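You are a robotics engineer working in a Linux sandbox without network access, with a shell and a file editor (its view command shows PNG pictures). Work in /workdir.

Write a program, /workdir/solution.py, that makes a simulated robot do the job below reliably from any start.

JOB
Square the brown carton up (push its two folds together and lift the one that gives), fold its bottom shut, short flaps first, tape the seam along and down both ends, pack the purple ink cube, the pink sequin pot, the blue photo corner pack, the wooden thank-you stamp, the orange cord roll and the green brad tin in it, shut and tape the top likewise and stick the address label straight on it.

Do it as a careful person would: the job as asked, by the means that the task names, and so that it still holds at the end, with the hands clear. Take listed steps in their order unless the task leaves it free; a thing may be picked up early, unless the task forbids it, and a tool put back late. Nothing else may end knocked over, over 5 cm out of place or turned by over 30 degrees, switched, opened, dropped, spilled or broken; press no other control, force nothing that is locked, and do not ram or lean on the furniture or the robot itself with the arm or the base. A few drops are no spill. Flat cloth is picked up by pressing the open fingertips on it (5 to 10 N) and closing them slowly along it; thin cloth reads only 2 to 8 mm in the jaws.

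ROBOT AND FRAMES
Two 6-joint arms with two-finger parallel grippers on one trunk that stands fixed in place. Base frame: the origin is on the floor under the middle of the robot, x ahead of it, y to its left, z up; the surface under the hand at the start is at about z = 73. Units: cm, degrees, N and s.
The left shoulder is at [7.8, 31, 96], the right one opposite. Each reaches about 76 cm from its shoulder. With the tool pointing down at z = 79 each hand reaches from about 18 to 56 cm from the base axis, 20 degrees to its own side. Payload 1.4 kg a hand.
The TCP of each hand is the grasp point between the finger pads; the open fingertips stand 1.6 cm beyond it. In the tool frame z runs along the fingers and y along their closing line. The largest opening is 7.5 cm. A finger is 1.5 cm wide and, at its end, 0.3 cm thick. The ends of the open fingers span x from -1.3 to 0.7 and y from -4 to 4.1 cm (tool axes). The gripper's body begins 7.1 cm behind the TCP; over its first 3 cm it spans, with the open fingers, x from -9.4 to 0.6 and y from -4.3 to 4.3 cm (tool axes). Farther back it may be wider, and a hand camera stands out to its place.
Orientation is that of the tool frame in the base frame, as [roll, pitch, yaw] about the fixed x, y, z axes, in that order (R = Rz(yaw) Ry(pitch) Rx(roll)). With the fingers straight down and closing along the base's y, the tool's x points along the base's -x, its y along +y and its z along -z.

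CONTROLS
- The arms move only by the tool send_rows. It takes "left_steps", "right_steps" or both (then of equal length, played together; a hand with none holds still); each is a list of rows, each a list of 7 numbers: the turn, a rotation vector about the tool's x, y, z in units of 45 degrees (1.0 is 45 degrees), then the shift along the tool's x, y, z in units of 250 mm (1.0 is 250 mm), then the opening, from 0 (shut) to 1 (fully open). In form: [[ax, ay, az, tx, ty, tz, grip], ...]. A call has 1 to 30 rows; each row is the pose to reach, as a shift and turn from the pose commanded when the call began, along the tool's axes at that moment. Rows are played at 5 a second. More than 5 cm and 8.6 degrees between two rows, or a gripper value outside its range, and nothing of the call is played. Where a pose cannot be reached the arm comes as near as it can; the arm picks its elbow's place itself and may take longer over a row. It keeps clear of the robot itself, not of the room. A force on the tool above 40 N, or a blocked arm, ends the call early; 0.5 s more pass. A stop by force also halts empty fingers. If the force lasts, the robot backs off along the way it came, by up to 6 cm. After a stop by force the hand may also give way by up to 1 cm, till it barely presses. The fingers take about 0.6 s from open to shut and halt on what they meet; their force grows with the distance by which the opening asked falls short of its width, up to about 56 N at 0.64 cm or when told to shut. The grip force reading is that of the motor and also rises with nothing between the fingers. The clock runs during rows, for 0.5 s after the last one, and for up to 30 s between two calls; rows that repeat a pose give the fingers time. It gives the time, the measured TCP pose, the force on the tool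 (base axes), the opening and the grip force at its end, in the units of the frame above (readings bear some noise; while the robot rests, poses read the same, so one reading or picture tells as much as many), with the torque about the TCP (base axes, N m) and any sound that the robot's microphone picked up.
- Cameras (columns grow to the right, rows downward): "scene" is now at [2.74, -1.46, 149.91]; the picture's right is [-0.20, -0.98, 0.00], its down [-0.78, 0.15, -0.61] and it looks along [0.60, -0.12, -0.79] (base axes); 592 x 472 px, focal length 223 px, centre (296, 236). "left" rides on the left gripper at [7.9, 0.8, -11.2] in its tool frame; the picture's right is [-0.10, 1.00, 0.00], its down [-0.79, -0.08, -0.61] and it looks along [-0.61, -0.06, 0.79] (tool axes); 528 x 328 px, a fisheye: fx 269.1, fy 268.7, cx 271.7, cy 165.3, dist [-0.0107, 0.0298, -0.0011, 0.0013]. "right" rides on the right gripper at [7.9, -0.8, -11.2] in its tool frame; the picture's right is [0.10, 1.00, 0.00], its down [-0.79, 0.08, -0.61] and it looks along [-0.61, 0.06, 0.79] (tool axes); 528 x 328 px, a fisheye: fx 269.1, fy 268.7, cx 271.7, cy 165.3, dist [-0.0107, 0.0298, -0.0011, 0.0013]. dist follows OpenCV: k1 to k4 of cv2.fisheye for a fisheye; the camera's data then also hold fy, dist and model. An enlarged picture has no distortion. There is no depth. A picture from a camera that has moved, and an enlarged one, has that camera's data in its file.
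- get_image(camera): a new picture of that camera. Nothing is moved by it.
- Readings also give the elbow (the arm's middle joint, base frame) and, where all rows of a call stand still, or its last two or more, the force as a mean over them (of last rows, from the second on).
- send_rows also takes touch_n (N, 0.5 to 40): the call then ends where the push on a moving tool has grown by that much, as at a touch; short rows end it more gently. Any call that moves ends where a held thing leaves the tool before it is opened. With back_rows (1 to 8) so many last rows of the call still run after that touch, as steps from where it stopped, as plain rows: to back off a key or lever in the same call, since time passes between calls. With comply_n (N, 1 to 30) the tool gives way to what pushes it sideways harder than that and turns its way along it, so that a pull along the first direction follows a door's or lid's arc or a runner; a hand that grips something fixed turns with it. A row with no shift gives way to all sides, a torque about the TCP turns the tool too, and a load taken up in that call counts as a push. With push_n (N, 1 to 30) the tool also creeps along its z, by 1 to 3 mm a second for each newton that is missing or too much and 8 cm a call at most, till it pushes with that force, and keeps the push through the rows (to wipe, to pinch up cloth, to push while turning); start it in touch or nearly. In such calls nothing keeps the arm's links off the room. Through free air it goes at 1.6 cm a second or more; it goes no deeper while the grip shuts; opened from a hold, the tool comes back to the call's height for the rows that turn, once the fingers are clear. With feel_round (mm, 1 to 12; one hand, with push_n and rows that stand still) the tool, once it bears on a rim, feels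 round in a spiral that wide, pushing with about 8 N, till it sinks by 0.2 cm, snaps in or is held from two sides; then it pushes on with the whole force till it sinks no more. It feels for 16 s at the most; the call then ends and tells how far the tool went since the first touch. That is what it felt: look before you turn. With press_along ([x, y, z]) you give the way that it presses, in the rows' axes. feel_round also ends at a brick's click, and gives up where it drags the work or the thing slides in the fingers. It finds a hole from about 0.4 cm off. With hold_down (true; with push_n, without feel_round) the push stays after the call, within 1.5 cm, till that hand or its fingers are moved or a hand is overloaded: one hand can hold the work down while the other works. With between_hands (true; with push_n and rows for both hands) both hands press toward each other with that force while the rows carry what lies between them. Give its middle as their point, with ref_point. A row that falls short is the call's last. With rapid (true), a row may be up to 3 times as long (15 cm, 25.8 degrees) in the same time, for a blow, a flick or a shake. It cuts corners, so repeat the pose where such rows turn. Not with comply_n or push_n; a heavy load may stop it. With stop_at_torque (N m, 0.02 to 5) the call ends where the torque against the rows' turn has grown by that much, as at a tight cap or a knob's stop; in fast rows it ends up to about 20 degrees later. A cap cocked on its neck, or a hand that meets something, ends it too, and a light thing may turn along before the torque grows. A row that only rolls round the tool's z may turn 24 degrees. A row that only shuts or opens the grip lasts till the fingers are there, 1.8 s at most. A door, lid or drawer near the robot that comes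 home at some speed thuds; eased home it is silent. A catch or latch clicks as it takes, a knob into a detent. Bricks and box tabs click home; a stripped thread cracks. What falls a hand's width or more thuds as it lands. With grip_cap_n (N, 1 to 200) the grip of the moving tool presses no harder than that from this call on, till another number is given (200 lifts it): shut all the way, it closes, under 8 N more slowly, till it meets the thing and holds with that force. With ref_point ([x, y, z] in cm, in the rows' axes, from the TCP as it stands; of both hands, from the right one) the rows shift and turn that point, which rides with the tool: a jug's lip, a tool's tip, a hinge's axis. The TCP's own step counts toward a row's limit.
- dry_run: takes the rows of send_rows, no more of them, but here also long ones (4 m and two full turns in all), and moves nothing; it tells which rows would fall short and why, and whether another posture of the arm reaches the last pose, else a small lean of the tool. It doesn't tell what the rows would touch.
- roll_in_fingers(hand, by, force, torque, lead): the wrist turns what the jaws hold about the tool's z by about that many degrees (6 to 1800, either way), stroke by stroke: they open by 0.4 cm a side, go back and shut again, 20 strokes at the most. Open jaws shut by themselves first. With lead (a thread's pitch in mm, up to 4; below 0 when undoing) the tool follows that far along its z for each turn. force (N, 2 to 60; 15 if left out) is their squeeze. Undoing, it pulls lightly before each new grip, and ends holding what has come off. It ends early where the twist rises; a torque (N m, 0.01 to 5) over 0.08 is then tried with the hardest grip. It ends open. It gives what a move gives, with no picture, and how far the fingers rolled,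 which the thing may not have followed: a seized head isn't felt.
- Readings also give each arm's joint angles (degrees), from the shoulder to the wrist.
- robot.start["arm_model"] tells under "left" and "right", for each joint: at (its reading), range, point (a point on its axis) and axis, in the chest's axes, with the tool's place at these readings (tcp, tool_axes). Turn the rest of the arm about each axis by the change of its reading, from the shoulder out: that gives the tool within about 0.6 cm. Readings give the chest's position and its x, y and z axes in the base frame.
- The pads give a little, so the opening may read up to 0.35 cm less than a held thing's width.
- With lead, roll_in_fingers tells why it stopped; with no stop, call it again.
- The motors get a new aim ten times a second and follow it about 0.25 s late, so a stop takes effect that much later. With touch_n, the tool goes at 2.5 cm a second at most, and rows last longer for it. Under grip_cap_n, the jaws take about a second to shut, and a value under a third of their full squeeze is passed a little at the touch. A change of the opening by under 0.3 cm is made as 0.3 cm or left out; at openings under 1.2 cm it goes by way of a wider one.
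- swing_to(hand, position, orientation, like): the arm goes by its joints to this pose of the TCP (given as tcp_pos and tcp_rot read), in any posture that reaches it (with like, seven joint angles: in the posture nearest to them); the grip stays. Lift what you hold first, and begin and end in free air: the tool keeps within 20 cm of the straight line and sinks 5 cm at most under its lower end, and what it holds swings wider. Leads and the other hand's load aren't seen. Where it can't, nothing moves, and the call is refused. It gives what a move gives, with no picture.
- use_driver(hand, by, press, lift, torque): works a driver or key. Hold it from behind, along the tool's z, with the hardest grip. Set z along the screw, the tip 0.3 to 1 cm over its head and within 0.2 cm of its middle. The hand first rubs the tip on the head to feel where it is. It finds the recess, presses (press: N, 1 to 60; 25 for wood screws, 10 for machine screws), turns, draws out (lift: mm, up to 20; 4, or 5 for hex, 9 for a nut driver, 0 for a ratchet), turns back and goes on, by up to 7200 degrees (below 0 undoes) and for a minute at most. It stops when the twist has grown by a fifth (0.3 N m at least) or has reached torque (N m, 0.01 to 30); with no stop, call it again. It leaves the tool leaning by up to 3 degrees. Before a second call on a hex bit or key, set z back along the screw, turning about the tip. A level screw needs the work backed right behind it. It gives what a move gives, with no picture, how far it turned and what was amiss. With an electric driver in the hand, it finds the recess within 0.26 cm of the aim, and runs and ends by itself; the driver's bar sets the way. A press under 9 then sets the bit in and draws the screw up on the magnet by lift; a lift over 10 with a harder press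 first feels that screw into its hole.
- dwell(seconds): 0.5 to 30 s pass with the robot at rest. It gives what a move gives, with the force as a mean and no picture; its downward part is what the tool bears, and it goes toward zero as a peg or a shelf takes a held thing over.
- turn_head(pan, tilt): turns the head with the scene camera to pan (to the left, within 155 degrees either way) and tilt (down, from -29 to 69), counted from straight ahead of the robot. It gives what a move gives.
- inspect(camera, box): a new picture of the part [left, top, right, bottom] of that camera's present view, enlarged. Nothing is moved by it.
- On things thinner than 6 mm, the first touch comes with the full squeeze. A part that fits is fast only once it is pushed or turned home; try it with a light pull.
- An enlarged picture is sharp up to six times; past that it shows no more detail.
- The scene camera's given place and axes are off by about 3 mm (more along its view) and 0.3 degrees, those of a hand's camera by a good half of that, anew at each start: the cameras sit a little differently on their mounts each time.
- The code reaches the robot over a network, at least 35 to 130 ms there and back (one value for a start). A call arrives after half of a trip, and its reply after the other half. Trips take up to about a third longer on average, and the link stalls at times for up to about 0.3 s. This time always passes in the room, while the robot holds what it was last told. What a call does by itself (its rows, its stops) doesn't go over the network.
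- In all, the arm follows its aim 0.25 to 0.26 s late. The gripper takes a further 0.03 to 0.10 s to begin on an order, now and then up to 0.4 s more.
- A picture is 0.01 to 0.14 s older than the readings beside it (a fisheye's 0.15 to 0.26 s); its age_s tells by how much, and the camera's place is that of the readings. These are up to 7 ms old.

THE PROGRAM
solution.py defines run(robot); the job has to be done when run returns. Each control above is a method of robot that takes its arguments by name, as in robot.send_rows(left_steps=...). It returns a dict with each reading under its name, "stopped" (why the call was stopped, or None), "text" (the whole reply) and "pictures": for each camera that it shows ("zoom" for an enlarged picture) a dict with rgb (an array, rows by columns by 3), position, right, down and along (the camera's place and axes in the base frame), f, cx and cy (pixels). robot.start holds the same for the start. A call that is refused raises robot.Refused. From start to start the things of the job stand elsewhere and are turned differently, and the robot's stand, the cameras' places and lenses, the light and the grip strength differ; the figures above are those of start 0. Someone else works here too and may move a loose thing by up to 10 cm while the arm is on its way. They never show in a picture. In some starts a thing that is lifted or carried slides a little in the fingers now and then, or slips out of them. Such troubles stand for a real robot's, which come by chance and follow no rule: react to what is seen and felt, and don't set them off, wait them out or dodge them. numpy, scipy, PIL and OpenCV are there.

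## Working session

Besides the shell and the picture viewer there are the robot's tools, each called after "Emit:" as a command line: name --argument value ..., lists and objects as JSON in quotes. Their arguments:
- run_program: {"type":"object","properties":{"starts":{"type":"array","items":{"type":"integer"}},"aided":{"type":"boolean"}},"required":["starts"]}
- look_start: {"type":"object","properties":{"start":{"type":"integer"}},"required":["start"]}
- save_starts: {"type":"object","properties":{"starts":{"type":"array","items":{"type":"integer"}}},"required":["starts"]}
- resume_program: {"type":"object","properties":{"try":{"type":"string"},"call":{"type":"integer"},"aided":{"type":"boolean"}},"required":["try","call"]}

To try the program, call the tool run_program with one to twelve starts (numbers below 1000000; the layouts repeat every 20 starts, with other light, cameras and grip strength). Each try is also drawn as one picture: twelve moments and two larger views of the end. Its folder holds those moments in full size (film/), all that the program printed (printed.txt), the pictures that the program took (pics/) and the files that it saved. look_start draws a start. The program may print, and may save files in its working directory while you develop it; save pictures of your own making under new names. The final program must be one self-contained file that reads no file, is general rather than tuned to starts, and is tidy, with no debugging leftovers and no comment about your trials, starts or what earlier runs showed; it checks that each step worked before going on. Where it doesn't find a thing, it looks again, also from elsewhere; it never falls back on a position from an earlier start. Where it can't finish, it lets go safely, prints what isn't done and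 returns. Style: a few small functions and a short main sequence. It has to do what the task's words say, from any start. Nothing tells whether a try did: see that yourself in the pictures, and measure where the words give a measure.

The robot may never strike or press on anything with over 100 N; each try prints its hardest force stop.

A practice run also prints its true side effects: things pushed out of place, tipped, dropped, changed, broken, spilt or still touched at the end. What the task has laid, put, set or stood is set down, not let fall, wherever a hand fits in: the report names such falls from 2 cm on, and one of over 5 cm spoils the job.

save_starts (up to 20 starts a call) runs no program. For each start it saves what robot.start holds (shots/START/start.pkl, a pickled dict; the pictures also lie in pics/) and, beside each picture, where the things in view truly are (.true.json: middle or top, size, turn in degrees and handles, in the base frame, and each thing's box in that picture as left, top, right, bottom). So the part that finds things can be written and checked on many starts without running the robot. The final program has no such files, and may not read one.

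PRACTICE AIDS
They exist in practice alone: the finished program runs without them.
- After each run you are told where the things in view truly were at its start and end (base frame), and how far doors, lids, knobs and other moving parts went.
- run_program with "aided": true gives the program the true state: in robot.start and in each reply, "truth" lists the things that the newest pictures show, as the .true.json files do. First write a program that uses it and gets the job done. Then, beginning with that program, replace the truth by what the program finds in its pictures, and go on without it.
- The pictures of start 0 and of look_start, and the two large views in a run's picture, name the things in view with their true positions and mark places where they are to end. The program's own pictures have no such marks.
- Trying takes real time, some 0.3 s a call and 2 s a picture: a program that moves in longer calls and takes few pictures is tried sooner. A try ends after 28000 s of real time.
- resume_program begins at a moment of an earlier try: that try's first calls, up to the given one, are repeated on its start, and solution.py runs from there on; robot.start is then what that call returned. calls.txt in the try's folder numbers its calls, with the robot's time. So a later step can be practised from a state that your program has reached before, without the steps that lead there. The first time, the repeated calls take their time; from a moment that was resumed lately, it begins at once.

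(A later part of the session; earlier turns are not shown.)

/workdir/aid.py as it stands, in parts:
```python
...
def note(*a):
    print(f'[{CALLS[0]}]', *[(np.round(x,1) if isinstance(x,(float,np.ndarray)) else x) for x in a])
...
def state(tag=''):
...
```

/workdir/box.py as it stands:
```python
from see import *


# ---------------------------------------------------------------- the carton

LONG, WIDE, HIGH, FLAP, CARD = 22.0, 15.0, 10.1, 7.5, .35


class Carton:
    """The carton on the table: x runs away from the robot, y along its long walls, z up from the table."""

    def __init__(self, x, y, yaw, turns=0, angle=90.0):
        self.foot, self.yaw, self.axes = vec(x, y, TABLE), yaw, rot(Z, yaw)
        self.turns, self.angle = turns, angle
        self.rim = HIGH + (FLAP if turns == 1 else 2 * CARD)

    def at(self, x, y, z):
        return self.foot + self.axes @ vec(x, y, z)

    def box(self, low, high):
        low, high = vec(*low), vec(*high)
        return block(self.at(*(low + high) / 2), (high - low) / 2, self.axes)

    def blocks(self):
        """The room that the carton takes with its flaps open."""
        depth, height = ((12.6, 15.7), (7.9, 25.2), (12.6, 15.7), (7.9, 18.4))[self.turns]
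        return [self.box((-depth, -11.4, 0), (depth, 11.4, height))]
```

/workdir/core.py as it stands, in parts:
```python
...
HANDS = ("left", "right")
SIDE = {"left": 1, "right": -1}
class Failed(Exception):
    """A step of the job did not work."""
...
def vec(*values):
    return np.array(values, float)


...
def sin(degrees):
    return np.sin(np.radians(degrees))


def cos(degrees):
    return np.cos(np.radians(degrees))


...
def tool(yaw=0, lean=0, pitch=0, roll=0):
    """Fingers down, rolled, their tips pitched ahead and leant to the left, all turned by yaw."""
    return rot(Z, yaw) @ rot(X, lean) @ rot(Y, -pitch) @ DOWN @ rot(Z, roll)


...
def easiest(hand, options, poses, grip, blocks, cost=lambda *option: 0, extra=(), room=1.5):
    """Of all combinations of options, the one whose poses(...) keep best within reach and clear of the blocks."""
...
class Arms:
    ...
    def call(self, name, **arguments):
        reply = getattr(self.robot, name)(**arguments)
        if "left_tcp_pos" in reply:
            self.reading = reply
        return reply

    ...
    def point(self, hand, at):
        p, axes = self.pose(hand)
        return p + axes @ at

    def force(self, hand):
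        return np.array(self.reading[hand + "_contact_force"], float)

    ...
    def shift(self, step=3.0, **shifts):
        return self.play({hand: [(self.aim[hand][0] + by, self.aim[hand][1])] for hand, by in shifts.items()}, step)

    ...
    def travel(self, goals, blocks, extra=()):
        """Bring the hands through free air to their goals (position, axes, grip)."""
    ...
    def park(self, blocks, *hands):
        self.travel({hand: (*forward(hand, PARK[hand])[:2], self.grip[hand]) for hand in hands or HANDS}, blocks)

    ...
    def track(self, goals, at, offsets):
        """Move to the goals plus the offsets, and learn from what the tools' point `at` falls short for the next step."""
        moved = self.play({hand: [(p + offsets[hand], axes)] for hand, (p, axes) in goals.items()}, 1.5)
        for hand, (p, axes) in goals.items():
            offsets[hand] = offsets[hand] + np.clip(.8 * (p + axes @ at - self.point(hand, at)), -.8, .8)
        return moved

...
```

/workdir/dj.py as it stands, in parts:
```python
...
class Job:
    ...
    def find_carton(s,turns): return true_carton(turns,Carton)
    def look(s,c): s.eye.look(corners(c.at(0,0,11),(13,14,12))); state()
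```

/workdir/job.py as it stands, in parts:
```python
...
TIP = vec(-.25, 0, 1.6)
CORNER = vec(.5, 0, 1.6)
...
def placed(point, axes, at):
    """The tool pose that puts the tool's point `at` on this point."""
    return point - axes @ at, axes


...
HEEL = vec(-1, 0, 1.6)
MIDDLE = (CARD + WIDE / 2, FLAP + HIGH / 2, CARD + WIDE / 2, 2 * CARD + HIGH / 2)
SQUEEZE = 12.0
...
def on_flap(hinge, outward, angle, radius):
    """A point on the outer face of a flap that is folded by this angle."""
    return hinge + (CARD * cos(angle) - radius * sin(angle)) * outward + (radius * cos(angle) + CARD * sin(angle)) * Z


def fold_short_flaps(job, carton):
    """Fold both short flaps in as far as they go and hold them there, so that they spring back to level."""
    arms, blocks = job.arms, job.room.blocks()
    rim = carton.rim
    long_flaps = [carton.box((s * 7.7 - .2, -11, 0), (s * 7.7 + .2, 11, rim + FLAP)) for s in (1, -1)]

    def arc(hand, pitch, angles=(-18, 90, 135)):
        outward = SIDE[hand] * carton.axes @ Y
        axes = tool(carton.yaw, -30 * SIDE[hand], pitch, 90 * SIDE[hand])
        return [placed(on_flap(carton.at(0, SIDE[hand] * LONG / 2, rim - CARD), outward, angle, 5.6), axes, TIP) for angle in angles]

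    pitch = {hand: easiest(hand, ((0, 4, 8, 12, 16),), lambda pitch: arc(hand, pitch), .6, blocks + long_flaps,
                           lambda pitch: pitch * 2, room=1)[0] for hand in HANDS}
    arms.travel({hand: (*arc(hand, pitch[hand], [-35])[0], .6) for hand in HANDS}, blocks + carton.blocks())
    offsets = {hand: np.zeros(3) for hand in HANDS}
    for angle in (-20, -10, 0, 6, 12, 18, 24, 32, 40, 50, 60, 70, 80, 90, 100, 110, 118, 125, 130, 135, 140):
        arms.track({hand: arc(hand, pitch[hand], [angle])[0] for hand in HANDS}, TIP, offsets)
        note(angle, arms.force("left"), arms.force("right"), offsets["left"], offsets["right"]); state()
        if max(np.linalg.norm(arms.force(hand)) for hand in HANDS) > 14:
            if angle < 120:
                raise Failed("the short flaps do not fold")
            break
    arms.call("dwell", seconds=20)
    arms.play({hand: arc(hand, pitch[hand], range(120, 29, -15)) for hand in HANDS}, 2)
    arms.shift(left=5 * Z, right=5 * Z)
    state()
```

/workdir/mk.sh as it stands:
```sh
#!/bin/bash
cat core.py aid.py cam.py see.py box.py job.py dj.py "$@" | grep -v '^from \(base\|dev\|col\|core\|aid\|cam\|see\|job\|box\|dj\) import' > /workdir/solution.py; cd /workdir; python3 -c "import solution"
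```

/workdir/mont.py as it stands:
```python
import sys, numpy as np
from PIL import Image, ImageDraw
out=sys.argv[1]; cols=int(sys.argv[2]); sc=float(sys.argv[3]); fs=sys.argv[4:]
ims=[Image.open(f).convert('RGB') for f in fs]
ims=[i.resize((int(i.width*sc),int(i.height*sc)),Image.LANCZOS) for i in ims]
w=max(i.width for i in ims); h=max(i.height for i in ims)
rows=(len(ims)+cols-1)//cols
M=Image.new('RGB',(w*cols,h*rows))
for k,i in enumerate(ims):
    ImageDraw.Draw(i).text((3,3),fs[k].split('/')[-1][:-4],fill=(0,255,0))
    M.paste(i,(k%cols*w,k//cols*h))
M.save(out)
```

Emit:
resume_program --try "050_start1" --call 56 --aided true

```text
start 1: the program ran to its end; ended at 174 s after 28 calls; force stops 0; side effects: none; picture: runs/051_start1/film.png
truly, at the start (base frame, cm): brown carton middle [41.7, -12.7, 73.2], turned -106.0 degrees; purple ink cube middle [35.2, 30.9, 74.6], turned -102.0 degrees; brown carton inside top [37.4, -11.5, 80.8], turned -106.0 degrees; pink sequin pot middle [34.1, 23.4, 74.8], turned -97.0 degrees; blue photo corner pack middle [33.0, 15.9, 74.7], turned -101.0 degrees; wooden thank-you stamp middle [42.7, 29.8, 74.7], turned -96.0 degrees; orange cord roll middle [41.6, 22.3, 74.9], turned -100.0 degrees; green brad tin middle [40.5, 14.8, 74.5], turned -95.0 degrees; address label middle [55.6, 11.2, 80.5], turned -80.0 degrees; brown carton left bottom flap middle [34.5, -7.0, 73.8], turned to 0.0 degrees (shut 90.0, open 0.0); brown carton front bottom flap middle [33.2, -10.2, 73.2], turned to 0.0 degrees (shut 90.0, open 0.0); brown carton left wall middle [42.7, -9.3, 73.8], turned to 2.0 degrees (shut 90.0, open 0.0); brown carton back bottom flap middle [29.0, -24.6, 74.1], turned to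 0.0 degrees (shut 90.0, open 0.0); supplies tray middle [37.9, 22.8, 73.5], turned -98.0 degrees; brown carton back wall middle [37.5, -27.1, 74.1], turned to 178.0 degrees (shut 90.0, open 0.0); brown carton left top flap middle [50.8, -11.7, 73.8], turned to 0.0 degrees (shut 90.0, open 0.0)
truly, at the end (base frame, cm): brown carton middle [28.1, -17.7, 85.6], turned -88.0 degrees; purple ink cube middle [35.2, 30.9, 74.6], turned -102.0 degrees; brown carton inside top [35.8, -17.4, 90.1], turned -88.0 degrees; pink sequin pot middle [34.1, 23.4, 74.8], turned -97.0 degrees; blue photo corner pack middle [33.0, 15.9, 74.7], turned -101.0 degrees; wooden thank-you stamp middle [42.7, 29.8, 74.7], turned -96.0 degrees; orange cord roll middle [41.6, 22.3, 74.9], turned -100.0 degrees; green brad tin middle [40.5, 14.8, 74.5], turned -95.0 degrees; address label middle [55.6, 11.2, 80.5], turned -80.0 degrees; brown carton right wall middle [36.2, -28.8, 85.6], turned to 88.2 degrees (shut 90.0, open 0.0); supplies tray middle [37.9, 22.8, 73.5], turned -98.0 degrees; brown carton right bottom flap middle [36.2, -25.0, 90.3], turned to 89.9 degrees (shut 90.0, open 0.0); brown carton front bottom flap middle [28.2, -17.7, 94.5], turned to 1.1 degrees (shut 90.0, open 0.0); brown carton right top flap middle [36.2, -28.8, 77.2], turned to 0.0 degrees (shut 90.0, open 0.0); brown carton front top flap middle [28.2, -17.7, 76.8], turned to 0.7 degrees (shut 90.0, open 0.0); teal tape gun middle [46.5, -50.6, 75.9], turned 3.0 degrees
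truly, parts that move: brown carton left bottom flap turns from 90 (shut) to 0 (open) degrees: 0 at the start, 0 to 148.7 on the way, 90.3 at the end; brown carton front bottom flap turns from 90 (shut) to 0 (open) degrees: 0 at the start, 0 to 1.2 on the way, 1.1 at the end; brown carton left wall turns from 90 (shut) to 0 (open) degrees: 2 at the start, 2 to 135 on the way, 88.2 at the end; brown carton back bottom flap turns from 90 (shut) to 0 (open) degrees: 0 at the start, -19.3 to 3.5 on the way, -2.1 at the end; brown carton back wall turns from 90 (shut) to 0 (open) degrees: 178 at the start, 45 to 178 on the way, 91.8 at the end; brown carton left top flap turns from 90 (shut) to 0 (open) degrees: 0 at the start, 0 to 0 on the way, -0 at the end; window handle turns from 0 (shut) to 90 (open) degrees: 0 at the start, 0 to 0 on the way, 0 at the end; brown carton back top flap turns from 90 (shut) to 0 (open) degrees: 0 at the start, 0 to 3 on the way, 1.3 at the end
 [-0.   0.5  0.2]
[62]  C[28.0, -17.6, 85.6] yaw-88 tilt90 lbf=10 rbf=10 bbf=-2 w 87.6
[63] 18 [-2.1  5.   0. ] [ 1.1 -5.1  1. ] [ 0.2 -1.1  0.2] [-0.2  0.8  0.2]
[63]  C[28.0, -17.7, 85.6] yaw-88 tilt90 lbf=13 rbf=14 bbf=-2 w 87.6
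[64] 24 [-2.4  7.   1.4] [ 0.5 -4.8  2.6] [ 0.3 -1.5  0.3] [-0.2  1.   0.2]
[64]  C[28.0, -17.7, 85.6] yaw-88 tilt90 lbf=20 rbf=22 bbf=-2 w 87.6
[65] 32 [-2.9  7.1 -0.9] [ 1.3 -3.8  2.8] [ 0.5 -1.8  0.5] [-0.2  1.   0.2]
[65]  C[28.0, -17.7, 85.6] yaw-88 tilt90 lbf=32 rbf=32 bbf=-2 w 87.6
[66] 40 [-2.4  7.5  0.5] [ 2.2 -5.2  1.7] [ 0.6 -2.   0.6] [-0.2  1.2  0.2]
[66]  C[28.1, -17.7, 85.6] yaw-88 tilt90 lbf=40 rbf=39 bbf=-2 w 87.7
[67] 50 [0.3 1.  3.1] [ 2.9 -5.7  2.2] [ 0.5 -1.6  0.5] [-0.2  1.1  0.2]
[67]  C[28.1, -17.7, 85.6] yaw-88 tilt90 lbf=53 rbf=51 bbf=-2 w 87.7
[68] 60 [-0.6  3.3  2.9] [ 1.2 -3.3  2.4] [ 0.5 -1.5  0.2] [-0.2  1.1  0.2]
[68]  C[28.1, -17.7, 85.6] yaw-88 tilt90 lbf=59 rbf=61 bbf=-2 w 87.7
[69] 70 [-1.6  3.1  2.2] [ 1.1 -4.9  3.6] [ 0.4 -1.2  0.1] [-0.2  1.   0.2]
[69]  C[28.1, -17.7, 85.6] yaw-88 tilt90 lbf=73 rbf=71 bbf=-2 w 87.7
[70] 80 [-0.7  2.5  3.1] [ 0.5 -4.   4.9] [ 0.2 -0.9  0.1] [-0.2  0.9  0. ]
[70]  C[28.2, -17.7, 85.6] yaw-88 tilt90 lbf=87 rbf=82 bbf=-2 w 87.7
[71] 90 [0.8 0.  2.8] [ 0.3 -1.8  4.5] [-0.1 -0.5  0. ] [-0.2  0.6 -0.1]
[71]  C[28.2, -17.7, 85.6] yaw-88 tilt90 lbf=98 rbf=94 bbf=-2 w 87.7
[72] 100 [ 2.  -0.7  3.1] [ 1.1 -0.3  4. ] [-0.3 -0.1 -0.2] [-0.1  0.2 -0.2]
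[72]  C[28.1, -17.7, 85.6] yaw-88 tilt90 lbf=107 rbf=105 bbf=-2 w 87.7
[73] 110 [ 2.2 -3.4  2.6] [0.1 1.  3.2] [-0.5  0.5 -0.4] [-0.1 -0.3 -0.3]
[73]  C[28.1, -17.7, 85.6] yaw-88 tilt90 lbf=116 rbf=114 bbf=-2 w 87.7
[74] 118 [ 0.8 -4.5  2.5] [0.2 1.9 2.8] [-0.4  0.8 -0.5] [ 0.1 -0.5 -0.3]
[74]  C[28.1, -17.7, 85.6] yaw-88 tilt90 lbf=127 rbf=124 bbf=-2 w 87.7
[75] 125 [ 1.  -3.9  2.5] [0.4 2.2 3.9] [-0.4  1.  -0.5] [ 0.1 -0.6 -0.4]
[75]  C[28.1, -17.7, 85.6] yaw-88 tilt90 lbf=136 rbf=132 w 87.7
[76] 130 [ 2.6 -4.9  2.1] [0.2 3.  2.3] [-0.4  1.  -0.4] [ 0.1 -0.6 -0.3]
[76]  C[28.1, -17.7, 85.6] yaw-88 tilt90 lbf=142 rbf=138 w 87.7
[77] 135 [-0.5 -1.7  1.3] [0.  2.8 1.7] [-0.3  1.1 -0.4] [ 0.1 -0.6 -0.4]
[77]  C[28.1, -17.7, 85.6] yaw-88 tilt90 lbf=146 rbf=142 w 87.7
[78] 140 [ 0.3 -4.3  3.6] [0.2 2.1 3.1] [-0.3  1.1 -0.6] [ 0.1 -0.7 -0.4]
[78]  C[28.1, -17.7, 85.6] yaw-88 tilt90 lbf=149 rbf=147 w 87.7
[81]  C[28.1, -17.7, 85.6] yaw-88 tilt90 lbf=90 rbf=90 bbf=-2 w 88.2
[84]  C[28.1, -17.7, 85.6] yaw-88 tilt90 rbf=90 w 88.2
```

```bash
cd /workdir && python3 - <<'E'
s=open('box.py').read()
s=s.replace("self.rim = HIGH + (FLAP if turns == 1 else 2 * CARD)","self.rim = HIGH + FLAP * (turns == 1)")
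open('box.py','w').write(s)
s=open('core.py').read()
s=s.replace('''"""Move to the goals plus the offsets, and learn from what the tools' point `at` falls short for the next step."""''','''"""Move to the goals plus the offsets, and add to these what the tools' points `at` still fall short."""''')
s=s.replace("np.clip(.8 * (p + axes @ at - self.point(hand, at)), -.8, .8)","np.clip(.8 * (p + axes @ at[hand] - self.point(hand, at[hand])), -.8, .8)")
open('core.py','w').write(s)
s=open('job.py').read()
s=s.replace("for hand in HANDS}, TIP, offsets)","for hand in HANDS}, dict.fromkeys(HANDS, TIP), offsets)")
s=s.replace("MIDDLE = (CARD + WIDE / 2, FLAP + HIGH / 2, CARD + WIDE / 2, 2 * CARD + HIGH / 2)","MIDDLE = (CARD + WIDE / 2, FLAP + HIGH / 2, CARD + WIDE / 2, (CARD + HIGH) / 2)")
s+='''

def fold_long_flaps(job, carton):
    """Fold both long flaps down and leave the left hand's two fingertips on them, astride the seam."""
    arms, blocks = job.arms, job.room.blocks()
    tips = {"left": TIP - 2 * Y, "right": TIP}

    def arc(hand, pitch, angles=(-18, 45, 90)):
        s = SIDE[hand]
        axes = tool(carton.yaw, -48, pitch, 90) if hand == "left" else tool(carton.yaw, 35, pitch)
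        return [placed(on_flap(carton.at(-s * WIDE / 2, s * np.interp(angle, (20, 80), (-.8, 1.5)), carton.rim),
                               -s * carton.axes @ X, angle, 5.7), axes, tips[hand]) for angle in angles]

    pitch = {"left": 0, "right": easiest("right", ((10, 15, 20, 25, 30),), lambda pitch: arc("right", pitch), 0, blocks, lambda pitch: pitch)[0]}
    note(arc("left", 0)[0][1] @ Y)
    arms.travel({hand: (*arc(hand, pitch[hand], [-35])[0], .5 * (hand == "left")) for hand in HANDS}, blocks + carton.blocks())
    offsets = {hand: np.zeros(3) for hand in HANDS}
    for angle in (-20, -10, 0, 6, 12, 18, 24, 32, 40, 50, 60, 70, 78, 84, 88, 90):
        arms.track({hand: arc(hand, pitch[hand], [angle])[0] for hand in HANDS}, tips, offsets)
        note(angle, arms.force("left"), arms.force("right"), offsets["left"], offsets["right"]); state()
        if max(np.linalg.norm(arms.force(hand)) for hand in HANDS) > 18:
            if angle < 80:
                raise Failed("the long flaps do not fold")
            break
    job.look(carton)
    arms.call("dwell", seconds=20)
    axes = arms.aim["left"][1]
    for x, z in ((-3.6, 1.2), (-1.8, 1.4), (0, 1.4), (0, .7), (0, 0)):
        arms.track({"left": placed(carton.at(x, 3, carton.rim + CARD + z), axes, TIP)}, {"left": TIP}, offsets)
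        note(x, z, arms.force("left"), offsets["left"]); state()
    arms.shift(right=carton.axes @ vec(0, -3, 5))
    for _ in range(3):
        arms.track({"left": placed(carton.at(0, 3, carton.rim + CARD), axes, TIP)}, {"left": TIP}, offsets)
        note(arms.force("left"), offsets["left"]); state()
'''
open('job.py','w').write(s)
E
python3 - <<'E'
import sys; sys.path.insert(0,'/workdir')
from core import *
print((tool(0,-48,0,90)).round(2))
E
cat > t1.py <<'E'
from dj import *
def run(robot):
    job=Job(robot,'051_start1',84)
    c=job.find_carton(1); fold_long_flaps(job,c); job.arms.park(job.room.blocks()+c.blocks(),'right'); job.look(c)
E
./mk.sh t1.py
```

```text
[[-0.    1.    0.  ]
 [ 0.67  0.   -0.74]
 [-0.74 -0.   -0.67]]
```

```bash
cd /workdir && sed -i 's/tips = {"left": TIP - 2 \* Y/tips = {"left": TIP + 2 * Y/; /note(arc("left", 0)\[0\]\[1\] @ Y)/d' job.py && ./mk.sh t1.py
```

```text
(no output)
```

Emit:
resume_program --try "051_start1" --call 84 --aided true

```text
start 1: the program ran to its end; ended at 229 s after 31 calls; force stops 0; side effects: none; picture: runs/052_start1/film.png
truly, at the start (base frame, cm): brown carton middle [41.7, -12.7, 73.2], turned -106.0 degrees; purple ink cube middle [35.2, 30.9, 74.6], turned -102.0 degrees; brown carton inside top [37.4, -11.5, 80.8], turned -106.0 degrees; pink sequin pot middle [34.1, 23.4, 74.8], turned -97.0 degrees; blue photo corner pack middle [33.0, 15.9, 74.7], turned -101.0 degrees; wooden thank-you stamp middle [42.7, 29.8, 74.7], turned -96.0 degrees; orange cord roll middle [41.6, 22.3, 74.9], turned -100.0 degrees; green brad tin middle [40.5, 14.8, 74.5], turned -95.0 degrees; address label middle [55.6, 11.2, 80.5], turned -80.0 degrees; brown carton left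 bottom flap middle [34.5, -7.0, 73.8], turned to 0.0 degrees (shut 90.0, open 0.0); brown carton front bottom flap middle [33.2, -10.2, 73.2], turned to 0.0 degrees (shut 90.0, open 0.0); brown carton left wall middle [42.7, -9.3, 73.8], turned to 2.0 degrees (shut 90.0, open 0.0); brown carton back bottom flap middle [29.0, -24.6, 74.1], turned to 0.0 degrees (shut 90.0, open 0.0); supplies tray middle [37.9, 22.8, 73.5], turned -98.0 degrees; brown carton back wall middle [37.5, -27.1, 74.1], turned to 178.0 degrees (shut 90.0, open 0.0); brown carton left top flap middle [50.8, -11.7, 73.8], turned to 0.0 degrees (shut 90.0, open 0.0)
truly, at the end (base frame, cm): brown carton middle [36.9, -16.7, 85.6], turned -120.0 degrees; purple ink cube middle [35.2, 30.9, 74.6], turned -102.0 degrees; brown carton inside top [43.5, -20.6, 90.1], turned -120.0 degrees; pink sequin pot middle [34.1, 23.4, 74.8], turned -97.0 degrees; blue photo corner pack middle [33.0, 15.9, 74.7], turned -101.0 degrees; wooden thank-you stamp middle [42.7, 29.8, 74.7], turned -96.0 degrees; orange cord roll middle [41.6, 22.3, 74.9], turned -100.0 degrees; green brad tin middle [40.5, 14.8, 74.5], turned -95.0 degrees; address label middle [55.6, 11.2, 80.5], turned -80.0 degrees; brown carton front bottom flap middle [37.4, -17.0, 94.5], turned to 8.8 degrees (shut 90.0, open 0.0); brown carton left bottom flap middle [47.5, -14.1, 90.3], turned to 89.9 degrees (shut 90.0, open 0.0); brown carton right bottom flap middle [39.8, -26.7, 90.3], turned to 89.6 degrees (shut 90.0, open 0.0); brown carton left wall middle [49.3, -10.7, 85.6], turned to 92.0 degrees (shut 90.0, open 0.0); brown carton front top flap middle [36.9, -16.7, 76.8], turned to 0.2 degrees (shut 90.0, open 0.0); brown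 carton back bottom flap middle [49.4, -23.4, 94.4], turned to 17.7 degrees (shut 90.0, open 0.0); brown carton right wall middle [38.0, -30.0, 85.6], turned to 92.0 degrees (shut 90.0, open 0.0)
truly, parts that move: brown carton left bottom flap turns from 90 (shut) to 0 (open) degrees: 0 at the start, 0 to 148.7 on the way, 89.9 at the end; brown carton front bottom flap turns from 90 (shut) to 0 (open) degrees: 0 at the start, 0 to 25.6 on the way, 8.8 at the end; brown carton left wall turns from 90 (shut) to 0 (open) degrees: 2 at the start, 2 to 92.4 on the way, 92 at the end; brown carton back bottom flap turns from 90 (shut) to 0 (open) degrees: 0 at the start, -2.1 to 46.6 on the way, 17.7 at the end; brown carton back wall turns from 90 (shut) to 0 (open) degrees: 178 at the start, 87.6 to 178 on the way, 87.6 at the end; brown carton left top flap turns from 90 (shut) to 0 (open) degrees: 0 at the start, 0 to 0 on the way, -0 at the end; window handle turns from 0 (shut) to 90 (open) degrees: 0 at the start, 0 to 0 on the way, 0 at the end; brown carton right bottom flap turns from 90 (shut) to 0 (open) degrees: 0 at the start, 0 to 148.1 on the way, 89.6 at the end
  1.   2.3] [5.4 0.  4.5] [ 2.6 -0.4  0.6] [-2.5  0.  -0.3]
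[93]  C[28.7, -17.2, 85.8] yaw-93 tilt91 fbf=26 bbf=47 lbf=90 rbf=90 w 88.9
[94] 40 [-0.1  0.7  1.4] [1.  0.7 0.6] [ 1.8 -0.2 -0.1] [-1.7 -0.1 -0.1]
[94]  C[35.2, -17.0, 85.6] yaw-102 tilt90 fbf=7 rbf=90 lbf=90 bbf=23 w 87.7
[95] 50 [ 1.8 -2.   0.9] [-0.6  0.   1.2] [ 1.  -0.   0.2] [-0.9 -0.1 -0.2]
[95]  C[35.2, -16.9, 85.6] yaw-102 tilt90 fbf=7 rbf=90 lbf=90 bbf=23 w 87.7
[96] 60 [ 1.6 -3.  -0.6] [0.8 0.9 0.9] [ 0.2 -0.   0.2] [-0.2 -0.  -0.1]
[96]  C[35.2, -16.9, 85.6] yaw-102 tilt90 fbf=7 rbf=90 lbf=90 bbf=23 w 87.7
[97] 70 [ 0.9 -1.3 -0.3] [-0.1 -0.2  0.8] [ 0.1 -0.1  0.2] [-0.  -0.  -0.1]
[97]  C[35.2, -16.9, 85.6] yaw-102 tilt90 fbf=7 rbf=90 lbf=90 bbf=23 w 87.7
[98] 78 [ 1.  -1.2  0.4] [ 1.8 -0.3  0.6] [ 0.2 -0.1  0.1] [ 0.1  0.  -0. ]
[98]  C[35.1, -16.9, 85.6] yaw-102 tilt90 fbf=7 rbf=90 lbf=90 bbf=23 w 87.7
[99] 84 [-0.3  0.2  0.5] [ 0.6 -0.1  1.2] [ 0.1  0.  -0.1] [ 0.1 -0.  -0. ]
[99]  C[35.1, -16.9, 85.6] yaw-102 tilt90 fbf=7 rbf=90 lbf=90 bbf=23 w 87.7
[100] 88 [0.4 0.6 0.4] [ 0.2 -0.2  1.6] [ 0.1  0.  -0.1] [ 0.1 -0.  -0.1]
[100]  C[35.1, -16.9, 85.6] yaw-102 tilt90 fbf=7 rbf=90 lbf=90 bbf=23 w 87.7
[101] 90 [ 0.8 -2.3  1.4] [ 0.3 -0.1  1.5] [ 0.1  0.  -0.1] [ 0.1 -0.  -0.1]
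[101]  C[35.1, -16.9, 85.6] yaw-102 tilt90 fbf=7 rbf=90 lbf=90 bbf=23 w 87.7
[102]  C[35.1, -16.9, 85.6] yaw-102 tilt90 fbf=7 rbf=90 lbf=90 bbf=23 w 87.7
[104] -3.6 1.2 [ 1.7 -1.9  0.4] [-0.   0.1 -0.1]
[104]  C[35.1, -16.9, 85.6] yaw-102 tilt90 fbf=7 rbf=90 lbf=90 bbf=23 w 87.7
[105] -1.8 1.4 [-3.2  2.1 -1.4] [ 0.3  0.1 -0.1]
[105]  C[35.3, -16.9, 85.6] yaw-105 tilt90 fbf=7 rbf=90 lbf=90 bbf=22 w 88.0
[106] 0 1.4 [-2.1  1.1 -0.2] [ 0.3  0.1 -0.1]
[106]  C[36.7, -16.7, 85.6] yaw-118 tilt90 fbf=7 rbf=90 lbf=90 bbf=19 w 92.4
[107] 0 0.7 [-0.8  0.7  2.7] [ 0.2  0.2 -0.4]
[107]  C[36.8, -16.7, 85.6] yaw-119 tilt90 fbf=8 rbf=90 lbf=90 bbf=18 w 92.4
[108] 0 0 [-1.2  0.   1.3] [ 0.2  0.2 -0.4]
[108]  C[36.8, -16.8, 85.6] yaw-120 tilt90 fbf=8 rbf=90 lbf=90 bbf=18 w 92.4
[110] [-0.6  1.1  0.1] [ 0.2  0.1 -0.2]
[110]  C[36.8, -16.7, 85.6] yaw-120 tilt90 fbf=9 rbf=90 lbf=90 bbf=18 w 92.1
[111] [-1.6  1.2 -0.1] [ 0.   0.1 -0.1]
[111]  C[36.9, -16.7, 85.7] yaw-120 tilt90 fbf=9 rbf=90 lbf=90 bbf=18 w 92.0
[112] [ 1.7 -1.7  0.3] [-0.1  0.1  0. ]
[112]  C[36.9, -16.7, 85.6] yaw-120 tilt90 fbf=9 rbf=90 lbf=90 bbf=18 w 92.0
[112] TIGHT way right -0.3 0
[115]  C[36.9, -16.7, 85.6] yaw-120 tilt90 fbf=9 lbf=90 rbf=90 bbf=18 w 92.0
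```

```bash
cd /workdir && head -22 runs/052_start1/printed.txt | cut -c1-150
```

```text
[84] easiest right (10,) margin 28.0 gap 13.9
[86] -20 [-1.4  1.6 -0.2] [ 3.1  0.3 -0.1] [-0.2 -0.  -0. ] [-0.1  0.1  0.2]
[86]  C[28.1, -17.7, 85.6] yaw-88 tilt90 bbf=-2 rbf=90 lbf=90 w 88.2
[87] -10 [-2.8  1.8 -0.3] [ 3.4 -0.5 -0.1] [ 0.  -0.1  0. ] [-0.4  0.1  0.2]
[87]  C[27.9, -17.5, 85.6] yaw-91 tilt90 fbf=3 lbf=90 rbf=90 w 89.4
[88] 0 [-4.4  2.5 -1.1] [ 5.3 -0.4  0.8] [ 0.4 -0.2  0.2] [-0.7  0.1  0.2]
[88]  C[27.8, -17.4, 85.6] yaw-95 tilt90 bbf=6 fbf=8 lbf=90 rbf=90 w 92.4
[89] 6 [-4.3  2.6  0.2] [ 6.1 -0.9 -0.5] [ 0.8 -0.3  0.4] [-1.1  0.2  0.2]
[89]  C[27.9, -17.3, 85.6] yaw-96 tilt90 bbf=10 fbf=11 lbf=90 rbf=90 w 92.4
[90] 12 [-7.3  3.2  0.6] [ 6.5 -1.  -0.5] [ 1.3 -0.6  0.6] [-1.6  0.4  0.3]
[90]  C[27.8, -17.1, 85.7] yaw-97 tilt90 bbf=13 fbf=15 lbf=90 rbf=90 w 92.4
[91] 18 [-7.8  3.  -1.6] [ 7.5 -1.2 -0.4] [ 1.8 -0.6  0.8] [-2.3  0.4  0.2]
[91]  C[27.7, -17.1, 85.8] yaw-96 tilt90 bbf=15 fbf=21 lbf=90 rbf=90 w 92.4
[92] 24 [-7.9  2.  -1.2] [ 9.  -0.3  0. ] [ 2.4 -0.6  0.9] [-2.9  0.3 -0. ]
[92]  C[27.6, -17.4, 85.6] yaw-93 tilt90 bbf=19 fbf=25 lbf=90 rbf=90 w 90.3
[93] 32 [-7.2  1.   2.3] [5.4 0.  4.5] [ 2.6 -0.4  0.6] [-2.5  0.  -0.3]
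[93]  C[28.7, -17.2, 85.8] yaw-93 tilt91 fbf=26 bbf=47 lbf=90 rbf=90 w 88.9
[94] 40 [-0.1  0.7  1.4] [1.  0.7 0.6] [ 1.8 -0.2 -0.1] [-1.7 -0.1 -0.1]
[94]  C[35.2, -17.0, 85.6] yaw-102 tilt90 fbf=7 rbf=90 lbf=90 bbf=23 w 87.7
[95] 50 [ 1.8 -2.   0.9] [-0.6  0.   1.2] [ 1.  -0.   0.2] [-0.9 -0.1 -0.2]
[95]  C[35.2, -16.9, 85.6] yaw-102 tilt90 fbf=7 rbf=90 lbf=90 bbf=23 w 87.7
[96] 60 [ 1.6 -3.  -0.6] [0.8 0.9 0.9] [ 0.2 -0.   0.2] [-0.2 -0.  -0.1]
```

```bash
cd /workdir && python3 - <<'E'
s=open('job.py').read()
a=s.index('def fold_long_flaps')
s=s[:a]+'''def fold_long_flaps(job, carton):
    """Fold both long flaps down by the fingers' sloping sides, and leave the left finger lying across the seam."""
    arms, blocks = job.arms, job.room.blocks()
    tips = {"left": HEEL, "right": CORNER}
    axes = {"left": tool(carton.yaw, -48), "right": tool(carton.yaw, 40, 40)}

    def poses(angle, above=0):
        overhang, slope = np.interp(angle, (0, 30, 64), (3, 2.8, 1.3)), min(26, 90 - angle)
        x = (WIDE + CARD) / 2 - FLAP * sin(angle) + overhang * cos(slope)
        z = carton.rim + .3 + FLAP * cos(angle) - overhang * sin(slope) + above
        return {hand: placed(carton.at(-SIDE[hand] * x, SIDE[hand] * 3.5, z), axes[hand], tips[hand]) for hand in HANDS}

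    arms.travel({hand: (*pose, 0) for hand, pose in poses(0, 4).items()}, blocks + carton.blocks())
    offsets = {hand: np.zeros(3) for hand in HANDS}
    arms.track(poses(0, 1.5), tips, offsets)
    for angle in (0, 5, 10, 15, 20, 26, 33, 41, 50, 59, 68, 76, 83, 88, 90):
        arms.track(poses(angle), tips, offsets)
        note(angle, arms.force("left"), arms.force("right"), offsets["left"], offsets["right"]); state()
        if max(np.linalg.norm(arms.force(hand)) for hand in HANDS) > 22:
            if angle < 80:
                raise Failed("the long flaps do not fold")
            break
    job.look(carton)
    arms.shift(right=carton.axes @ vec(0, -3, 5))
    for _ in range(3):
        arms.track({"left": poses(90)["left"]}, tips, offsets)
        note(arms.force("left"), offsets["left"]); state()
'''
open('job.py','w').write(s)
E
./mk.sh t1.py
```

```text
(no output)
```

Emit:
resume_program --try "051_start1" --call 84 --aided true

```text
start 1: the program ran to its end; ended at 205 s after 25 calls; force stops 0; side effects: swap carton front bottom is still touched; swap carton back bottom is still touched; picture: runs/053_start1/film.png
truly, at the start (base frame, cm): brown carton middle [41.7, -12.7, 73.2], turned -106.0 degrees; purple ink cube middle [35.2, 30.9, 74.6], turned -102.0 degrees; brown carton inside top [37.4, -11.5, 80.8], turned -106.0 degrees; pink sequin pot middle [34.1, 23.4, 74.8], turned -97.0 degrees; blue photo corner pack middle [33.0, 15.9, 74.7], turned -101.0 degrees; wooden thank-you stamp middle [42.7, 29.8, 74.7], turned -96.0 degrees; orange cord roll middle [41.6, 22.3, 74.9], turned -100.0 degrees; green brad tin middle [40.5, 14.8, 74.5], turned -95.0 degrees; address label middle [55.6, 11.2, 80.5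], turned -80.0 degrees; brown carton left bottom flap middle [34.5, -7.0, 73.8], turned to 0.0 degrees (shut 90.0, open 0.0); brown carton front bottom flap middle [33.2, -10.2, 73.2], turned to 0.0 degrees (shut 90.0, open 0.0); brown carton left wall middle [42.7, -9.3, 73.8], turned to 2.0 degrees (shut 90.0, open 0.0); brown carton back bottom flap middle [29.0, -24.6, 74.1], turned to 0.0 degrees (shut 90.0, open 0.0); supplies tray middle [37.9, 22.8, 73.5], turned -98.0 degrees; brown carton back wall middle [37.5, -27.1, 74.1], turned to 178.0 degrees (shut 90.0, open 0.0); brown carton left top flap middle [50.8, -11.7, 73.8], turned to 0.0 degrees (shut 90.0, open 0.0)
truly, at the end (base frame, cm): brown carton middle [27.8, -17.2, 85.6], turned -93.0 degrees; purple ink cube middle [35.2, 30.9, 74.6], turned -102.0 degrees; brown carton inside top [35.4, -17.6, 90.1], turned -93.0 degrees; pink sequin pot middle [34.1, 23.4, 74.8], turned -97.0 degrees; blue photo corner pack middle [33.0, 15.9, 74.7], turned -101.0 degrees; wooden thank-you stamp middle [42.7, 29.8, 74.7], turned -96.0 degrees; orange cord roll middle [41.6, 22.3, 74.9], turned -100.0 degrees; green brad tin middle [40.5, 14.8, 74.5], turned -95.0 degrees; address label middle [55.6, 11.2, 80.5], turned -80.0 degrees; brown carton left bottom flap middle [35.8, -10.4, 90.3], turned to 90.2 degrees (shut 90.0, open 0.0); brown carton front bottom flap middle [31.6, -17.4, 90.7], turned to 90.3 degrees (shut 90.0, open 0.0); brown carton back bottom flap middle [39.3, -18.2, 91.2], turned to 82.9 degrees (shut 90.0, open 0.0); brown carton left wall middle [36.1, -6.6, 85.6], turned to 88.4 degrees (shut 90.0, open 0.0); brown carton right bottom flap middle [35.1, -25.1, 90.3], turned to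 90.1 degrees (shut 90.0, open 0.0); brown carton back wall middle [43.1, -18.4, 85.6], turned to 91.6 degrees (shut 90.0, open 0.0); brown carton left top flap middle [36.1, -6.6, 77.1], turned to -0.0 degrees (shut 90.0, open 0.0)
truly, parts that move: brown carton left bottom flap turns from 90 (shut) to 0 (open) degrees: 0 at the start, 0 to 90.3 on the way, 90.2 at the end; brown carton front bottom flap turns from 90 (shut) to 0 (open) degrees: 0 at the start, 0 to 90.3 on the way, 90.3 at the end; brown carton left wall turns from 90 (shut) to 0 (open) degrees: 2 at the start, 2 to 92.4 on the way, 88.4 at the end; brown carton back bottom flap turns from 90 (shut) to 0 (open) degrees: 0 at the start, -2.2 to 90.3 on the way, 82.9 at the end; brown carton back wall turns from 90 (shut) to 0 (open) degrees: 178 at the start, 87.6 to 178 on the way, 91.6 at the end; brown carton left top flap turns from 90 (shut) to 0 (open) degrees: 0 at the start, 0 to 0 on the way, -0 at the end; window handle turns from 0 (shut) to 90 (open) degrees: 0 at the start, 0 to 0 on the way, 0 at the end; brown carton right wall turns from 90 (shut) to 0 (open) degrees: 88.2 at the start, 88.2 to 92.4 on the way, 88.4 at the end
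 w 89.3
[89] 10 [-2.7  3.7  4.9] [3.3 0.  3.4] [ 0.3  0.3 -0.8] [-0.6  0.1 -0.4]
[89]  C[28.2, -18.1, 85.6] yaw-88 tilt90 bbf=3 fbf=6 rbf=90 lbf=90 w 90.1
[90] 15 [-4.7  2.   5.2] [3.2 0.9 3. ] [ 0.5  0.4 -1.1] [-1.   0.1 -0.6]
[90]  C[28.2, -18.1, 85.6] yaw-88 tilt90 bbf=8 fbf=11 rbf=90 lbf=90 w 90.2
[91] 20 [-5.4  2.4  7.8] [ 6.9 -0.9  6.1] [ 0.8  0.6 -1.5] [-1.3  0.  -1.1]
[91]  C[27.9, -18.1, 85.6] yaw-91 tilt90 bbf=9 fbf=15 rbf=90 lbf=90 w 92.4
[92] 26 [-3.1 -1.2  5.7] [ 3.8 -1.5  7.3] [ 0.7  0.9 -1.7] [-1.9 -0.  -1.7]
[92]  C[27.7, -18.1, 85.6] yaw-91 tilt90 bbf=12 fbf=27 lbf=90 rbf=90 w 92.4
[93] 33 [-2.2 -2.7  5.9] [ 2.7 -1.6 11.3] [ 0.5  1.  -1.7] [-2.2 -0.1 -2.3]
[93]  C[27.7, -17.9, 85.6] yaw-91 tilt90 bbf=20 fbf=36 lbf=90 rbf=90 w 91.6
[94] 41 [-2.2 -0.5  4.8] [ 2.2 -0.6  4.6] [ 0.3  0.9 -1.7] [-1.6 -0.3 -1.7]
[94]  C[28.4, -17.6, 85.6] yaw-91 tilt90 bbf=48 fbf=42 rbf=90 lbf=90 w 90.5
[95] 50 [-2.2  0.3  4.3] [3.6 2.  4.6] [ 0.4  0.9 -1.4] [-1.3 -0.3 -1.4]
[95]  C[28.1, -17.6, 85.6] yaw-91 tilt90 bbf=53 fbf=53 rbf=90 lbf=90 w 90.0
[96] 59 [-4.9  0.9  3.1] [5.3 0.7 3.8] [ 0.8  0.7 -1.1] [-1.5 -0.1 -1.4]
[96]  C[27.9, -17.2, 85.6] yaw-93 tilt90 bbf=56 fbf=60 lbf=90 rbf=90 w 88.6
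[97] 68 [-5.7  1.2  4. ] [4.7 0.7 4. ] [ 1.4  0.5 -1.2] [-1.7 -0.  -1.6]
[97]  C[27.9, -17.2, 85.6] yaw-93 tilt90 bbf=64 fbf=66 rbf=90 lbf=90 w 88.6
[98] 76 [-3.6  0.6  5.4] [ 3.  -0.5  4.6] [ 1.4  0.5 -1.3] [-1.6  0.  -1.5]
[98]  C[27.8, -17.2, 85.6] yaw-93 tilt90 lbf=90 rbf=90 bbf=78 fbf=79 w 88.6
[99] 83 [-1.5  0.2  4.4] [ 1.5 -0.6  4.6] [ 0.8  0.7 -1.3] [-1.4 -0.  -1.3]
[99]  C[27.8, -17.2, 85.6] yaw-93 tilt90 lbf=90 rbf=90 bbf=86 fbf=88 w 88.6
[100] 88 [0.7 0.5 9. ] [-0.1 -0.3  6.2] [ 0.3  0.9 -1.5] [-1.2 -0.  -1.2]
[100]  C[27.8, -17.2, 85.6] yaw-93 tilt90 lbf=90 rbf=90 bbf=90 fbf=90 w 88.6
[101] 90 [ 1.5 -0.7  5.9] [-1.9 -1.3  7.3] [-0.1  1.2 -1.9] [-1.1 -0.2 -1.2]
[101]  C[27.9, -17.2, 85.6] yaw-93 tilt90 lbf=90 rbf=90 bbf=90 fbf=90 w 88.6
[102]  C[27.9, -17.2, 85.6] yaw-93 tilt90 lbf=90 rbf=90 bbf=90 fbf=90 w 88.6
[104] [ 3.1 -3.2  7.7] [-0.3  1.4 -2.3]
[104]  C[27.8, -17.2, 85.6] yaw-93 tilt90 lbf=90 fbf=90 rbf=90 bbf=83 w 88.4
[105] [ 1.2 -0.3 10.5] [-0.5  1.6 -2.6]
[105]  C[27.8, -17.2, 85.6] yaw-93 tilt90 lbf=90 fbf=90 rbf=90 bbf=83 w 88.4
[106] [ 2.1 -0.6 11.3] [-0.7  1.8 -2.9]
[106]  C[27.8, -17.2, 85.6] yaw-93 tilt90 lbf=90 fbf=90 rbf=90 bbf=83 w 88.4
[106] TIGHT way right -0.7 0
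[109]  C[27.8, -17.2, 85.6] yaw-93 tilt90 lbf=90 fbf=90 bbf=83 rbf=90 w 88.4
```

```bash
cd /workdir && cat > last.sh <<'E'
#!/bin/bash
# last.sh run cols scale : montage of the zoom pictures taken after the resume point
d=$(ls -d /workdir/runs/$1_*|head -1); n=${4:-4}
python3 /workdir/mont.py /tmp/m.png $2 $3 $(ls $d/pics/*.png | tail -$n)
E
chmod +x last.sh; ./last.sh 053 2 1.1 2
```

```text
(no output)
```

View /tmp/m.png

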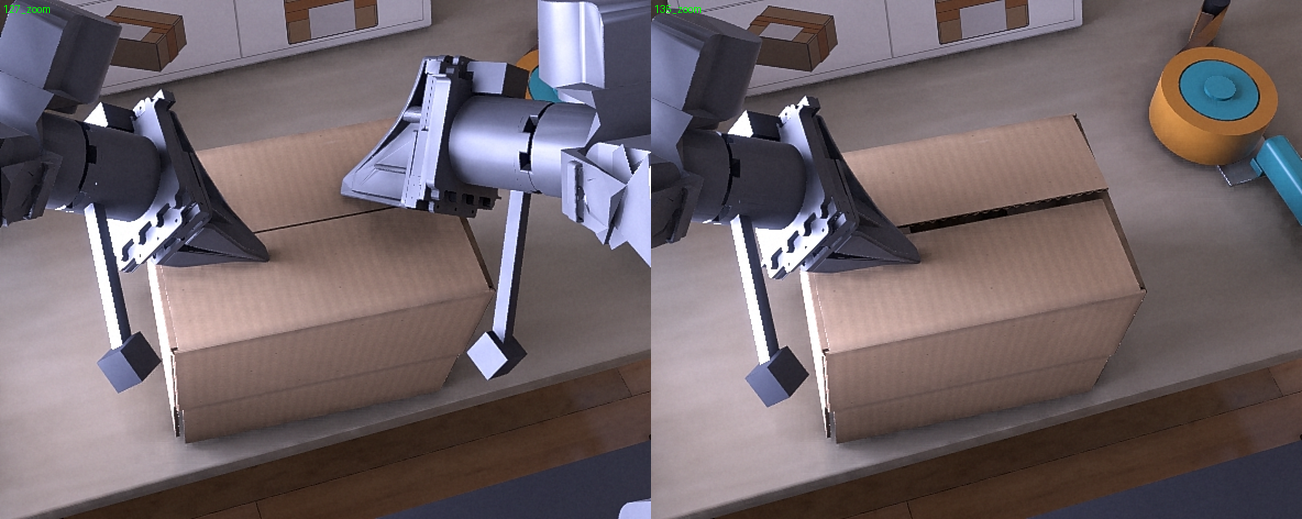

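```bash
cd /workdir && grep -n "def gunR" -A8 *.py | head -30; grep -n "ROLLER *=" *.py | head; cat g3.py; ls runs/*/pics/*zoom.png | grep -E "runs/0(0[5-9]|1[0-9])" | head -40
```

```text
dev.py:34:def gunR(move,gamma):
dev.py-35-    """gun frame for travel along `move` on a level top; gamma: x_g from straight down toward the travel"""
dev.py-36-    m=unit(move); g=np.radians(gamma); dn=np.array([0,0,-1.])
dev.py-37-    x=dn*np.cos(g)+m*np.sin(g); y=dn*np.sin(g)-m*np.cos(g)
dev.py-38-    return np.column_stack([x,y,np.cross(x,y)])
dev.py-39-def extra(r):
dev.py-40-    return [l for l in r['text'].split('\n') if not re.match(r'(time_s|left|right|chest|head pan|truth|\s*$|\s*[\[{])',l)]
--
e11.py:4:def gunR(move,gamma):
e11.py-5-    """gun frame for travel along `move` on a level top; gamma: x_g from straight down toward the travel"""
e11.py-6-    m=unit(move); g=np.radians(gamma); dn=np.array([0,0,-1.])
e11.py-7-    x=dn*np.cos(g)+m*np.sin(g); y=dn*np.sin(g)-m*np.cos(g)
e11.py-8-    return np.column_stack([x,y,np.cross(x,y)])
e11.py-9-def run(robot):
e11.py-10-    b=Bot(robot)
e11.py-11-    b.rows({h:jpath(h,b.cmd[h],PARK[h],1) for h in PARK})
e11.py-12-    b.call('turn_head',pan=-30,tilt=55)
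--
g3.py:3:def gunR(move,gamma):
g3.py-4-    m=unit(move); g=np.radians(gamma); dn=np.array([0,0,-1.])
g3.py-5-    x=dn*np.cos(g)+m*np.sin(g); y=dn*np.sin(g)-m*np.cos(g)
g3.py-6-    return np.column_stack([x,y,np.cross(x,y)])
g3.py-7-pg=np.array([-5.5,-1.7,2.8])
g3.py-8-res=[]
g3.py-9-for flip in (0,1):
g3.py-10-  for tilt in range(-40,51,10):
g3.py-11-    if flip and tilt>39: tilt=39
dev.py:33:ROLLER=np.array([14.1,-5,2.85])
e11.py:3:ROLLER=np.array([14.1,-5,2.85])
g3.py:2:DOWN=Rm([180,0,180]); ROLLER=np.array([14.1,-5,2.85])
from col import *
DOWN=Rm([180,0,180]); ROLLER=np.array([14.1,-5,2.85])
def gunR(move,gamma):
    m=unit(move); g=np.radians(gamma); dn=np.array([0,0,-1.])
    x=dn*np.cos(g)+m*np.sin(g); y=dn*np.sin(g)-m*np.cos(g)
    return np.column_stack([x,y,np.cross(x,y)])
pg=np.array([-5.5,-1.7,2.8])
res=[]
for flip in (0,1):
  for tilt in range(-40,51,10):
    if flip and tilt>39: tilt=39
    Rg=rot((0,1,0),-tilt)@DOWN@rot((0,0,1),180*flip)
    for az in range(0,360,15):
      m=np.array([np.cos(np.radians(az)),np.sin(np.radians(az)),0])
      cs=np.array([(x,y,0) for x in (35,40,45,50,55) for y in (-30,-25,-20,-15,-10)],float)
      out=[]
      for H in (11,18.3):
        def M(s,z,g):
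            G=gunR(m,g); return ikv('right',cs+m*s+[0,0,73+z]+G@(pg-ROLLER),np.broadcast_to(G@Rg,(len(cs),3,3)))[1]
        a=np.max([np.minimum(M(-12.6,H-6,g),M(-12,H+1,g)) for g in (0,15,30)],0)
        t=np.max([M(0,H+1,g) for g in (-60,-45,-30,-15,0,15,30)],0)
        f=np.minimum(np.minimum(M(12,H+1,-55),M(12.6,H-6,-55)),M(12.6,H-6,-25))
        out.append(np.minimum(np.minimum(a,t),f))
      res.append((flip,tilt,az,np.array(out).reshape(2,5,5)))
for flip in (0,1):
    r=sorted([x for x in res if x[0]==flip],key=lambda x:-x[3].max(-1).min(0)[1:].min())[:8]
    for x in r: print(x[:3],'by x: top',x[3][0].max(-1).round(0),'y',x[3][0].argmax(-1)*5-30,'bottom',x[3][1].max(-1).round(0),x[3][1].argmax(-1)*5-30)
runs/005_start16/pics/005_zoom.png
runs/005_start16/pics/006_zoom.png
runs/005_start16/pics/007_zoom.png
runs/005_start16/pics/012_zoom.png
runs/005_start16/pics/020_zoom.png
runs/005_start16/pics/026_zoom.png
runs/005_start16/pics/032_zoom.png
runs/005_start16/pics/037_zoom.png
runs/006_start0/pics/005_zoom.png
runs/006_start0/pics/006_zoom.png
runs/006_start0/pics/007_zoom.png
runs/006_start0/pics/008_zoom.png
runs/006_start1/pics/005_zoom.png
runs/006_start1/pics/006_zoom.png
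runs/006_start1/pics/007_zoom.png
runs/006_start1/pics/008_zoom.png
runs/006_start2/pics/005_zoom.png
runs/006_start2/pics/006_zoom.png
runs/006_start2/pics/007_zoom.png
runs/006_start2/pics/008_zoom.png
runs/006_start3/pics/005_zoom.png
runs/006_start3/pics/006_zoom.png
runs/006_start3/pics/007_zoom.png
runs/006_start3/pics/008_zoom.png
runs/006_start4/pics/005_zoom.png
runs/006_start4/pics/006_zoom.png
runs/006_start4/pics/007_zoom.png
runs/006_start4/pics/008_zoom.png
runs/006_start5/pics/005_zoom.png
runs/006_start5/pics/006_zoom.png
runs/006_start5/pics/007_zoom.png
runs/006_start5/pics/008_zoom.png
runs/006_start6/pics/005_zoom.png
runs/006_start6/pics/006_zoom.png
runs/006_start6/pics/007_zoom.png
runs/006_start6/pics/008_zoom.png
runs/006_start7/pics/005_zoom.png
runs/006_start7/pics/006_zoom.png
runs/006_start7/pics/007_zoom.png
runs/006_start7/pics/008_zoom.png
```

```bash
cd /workdir && python3 mont.py /tmp/m.png 3 0.9 runs/005_start16/pics/0{05,06,07,12,20,26}_zoom.png
```

```text
(no output)
```

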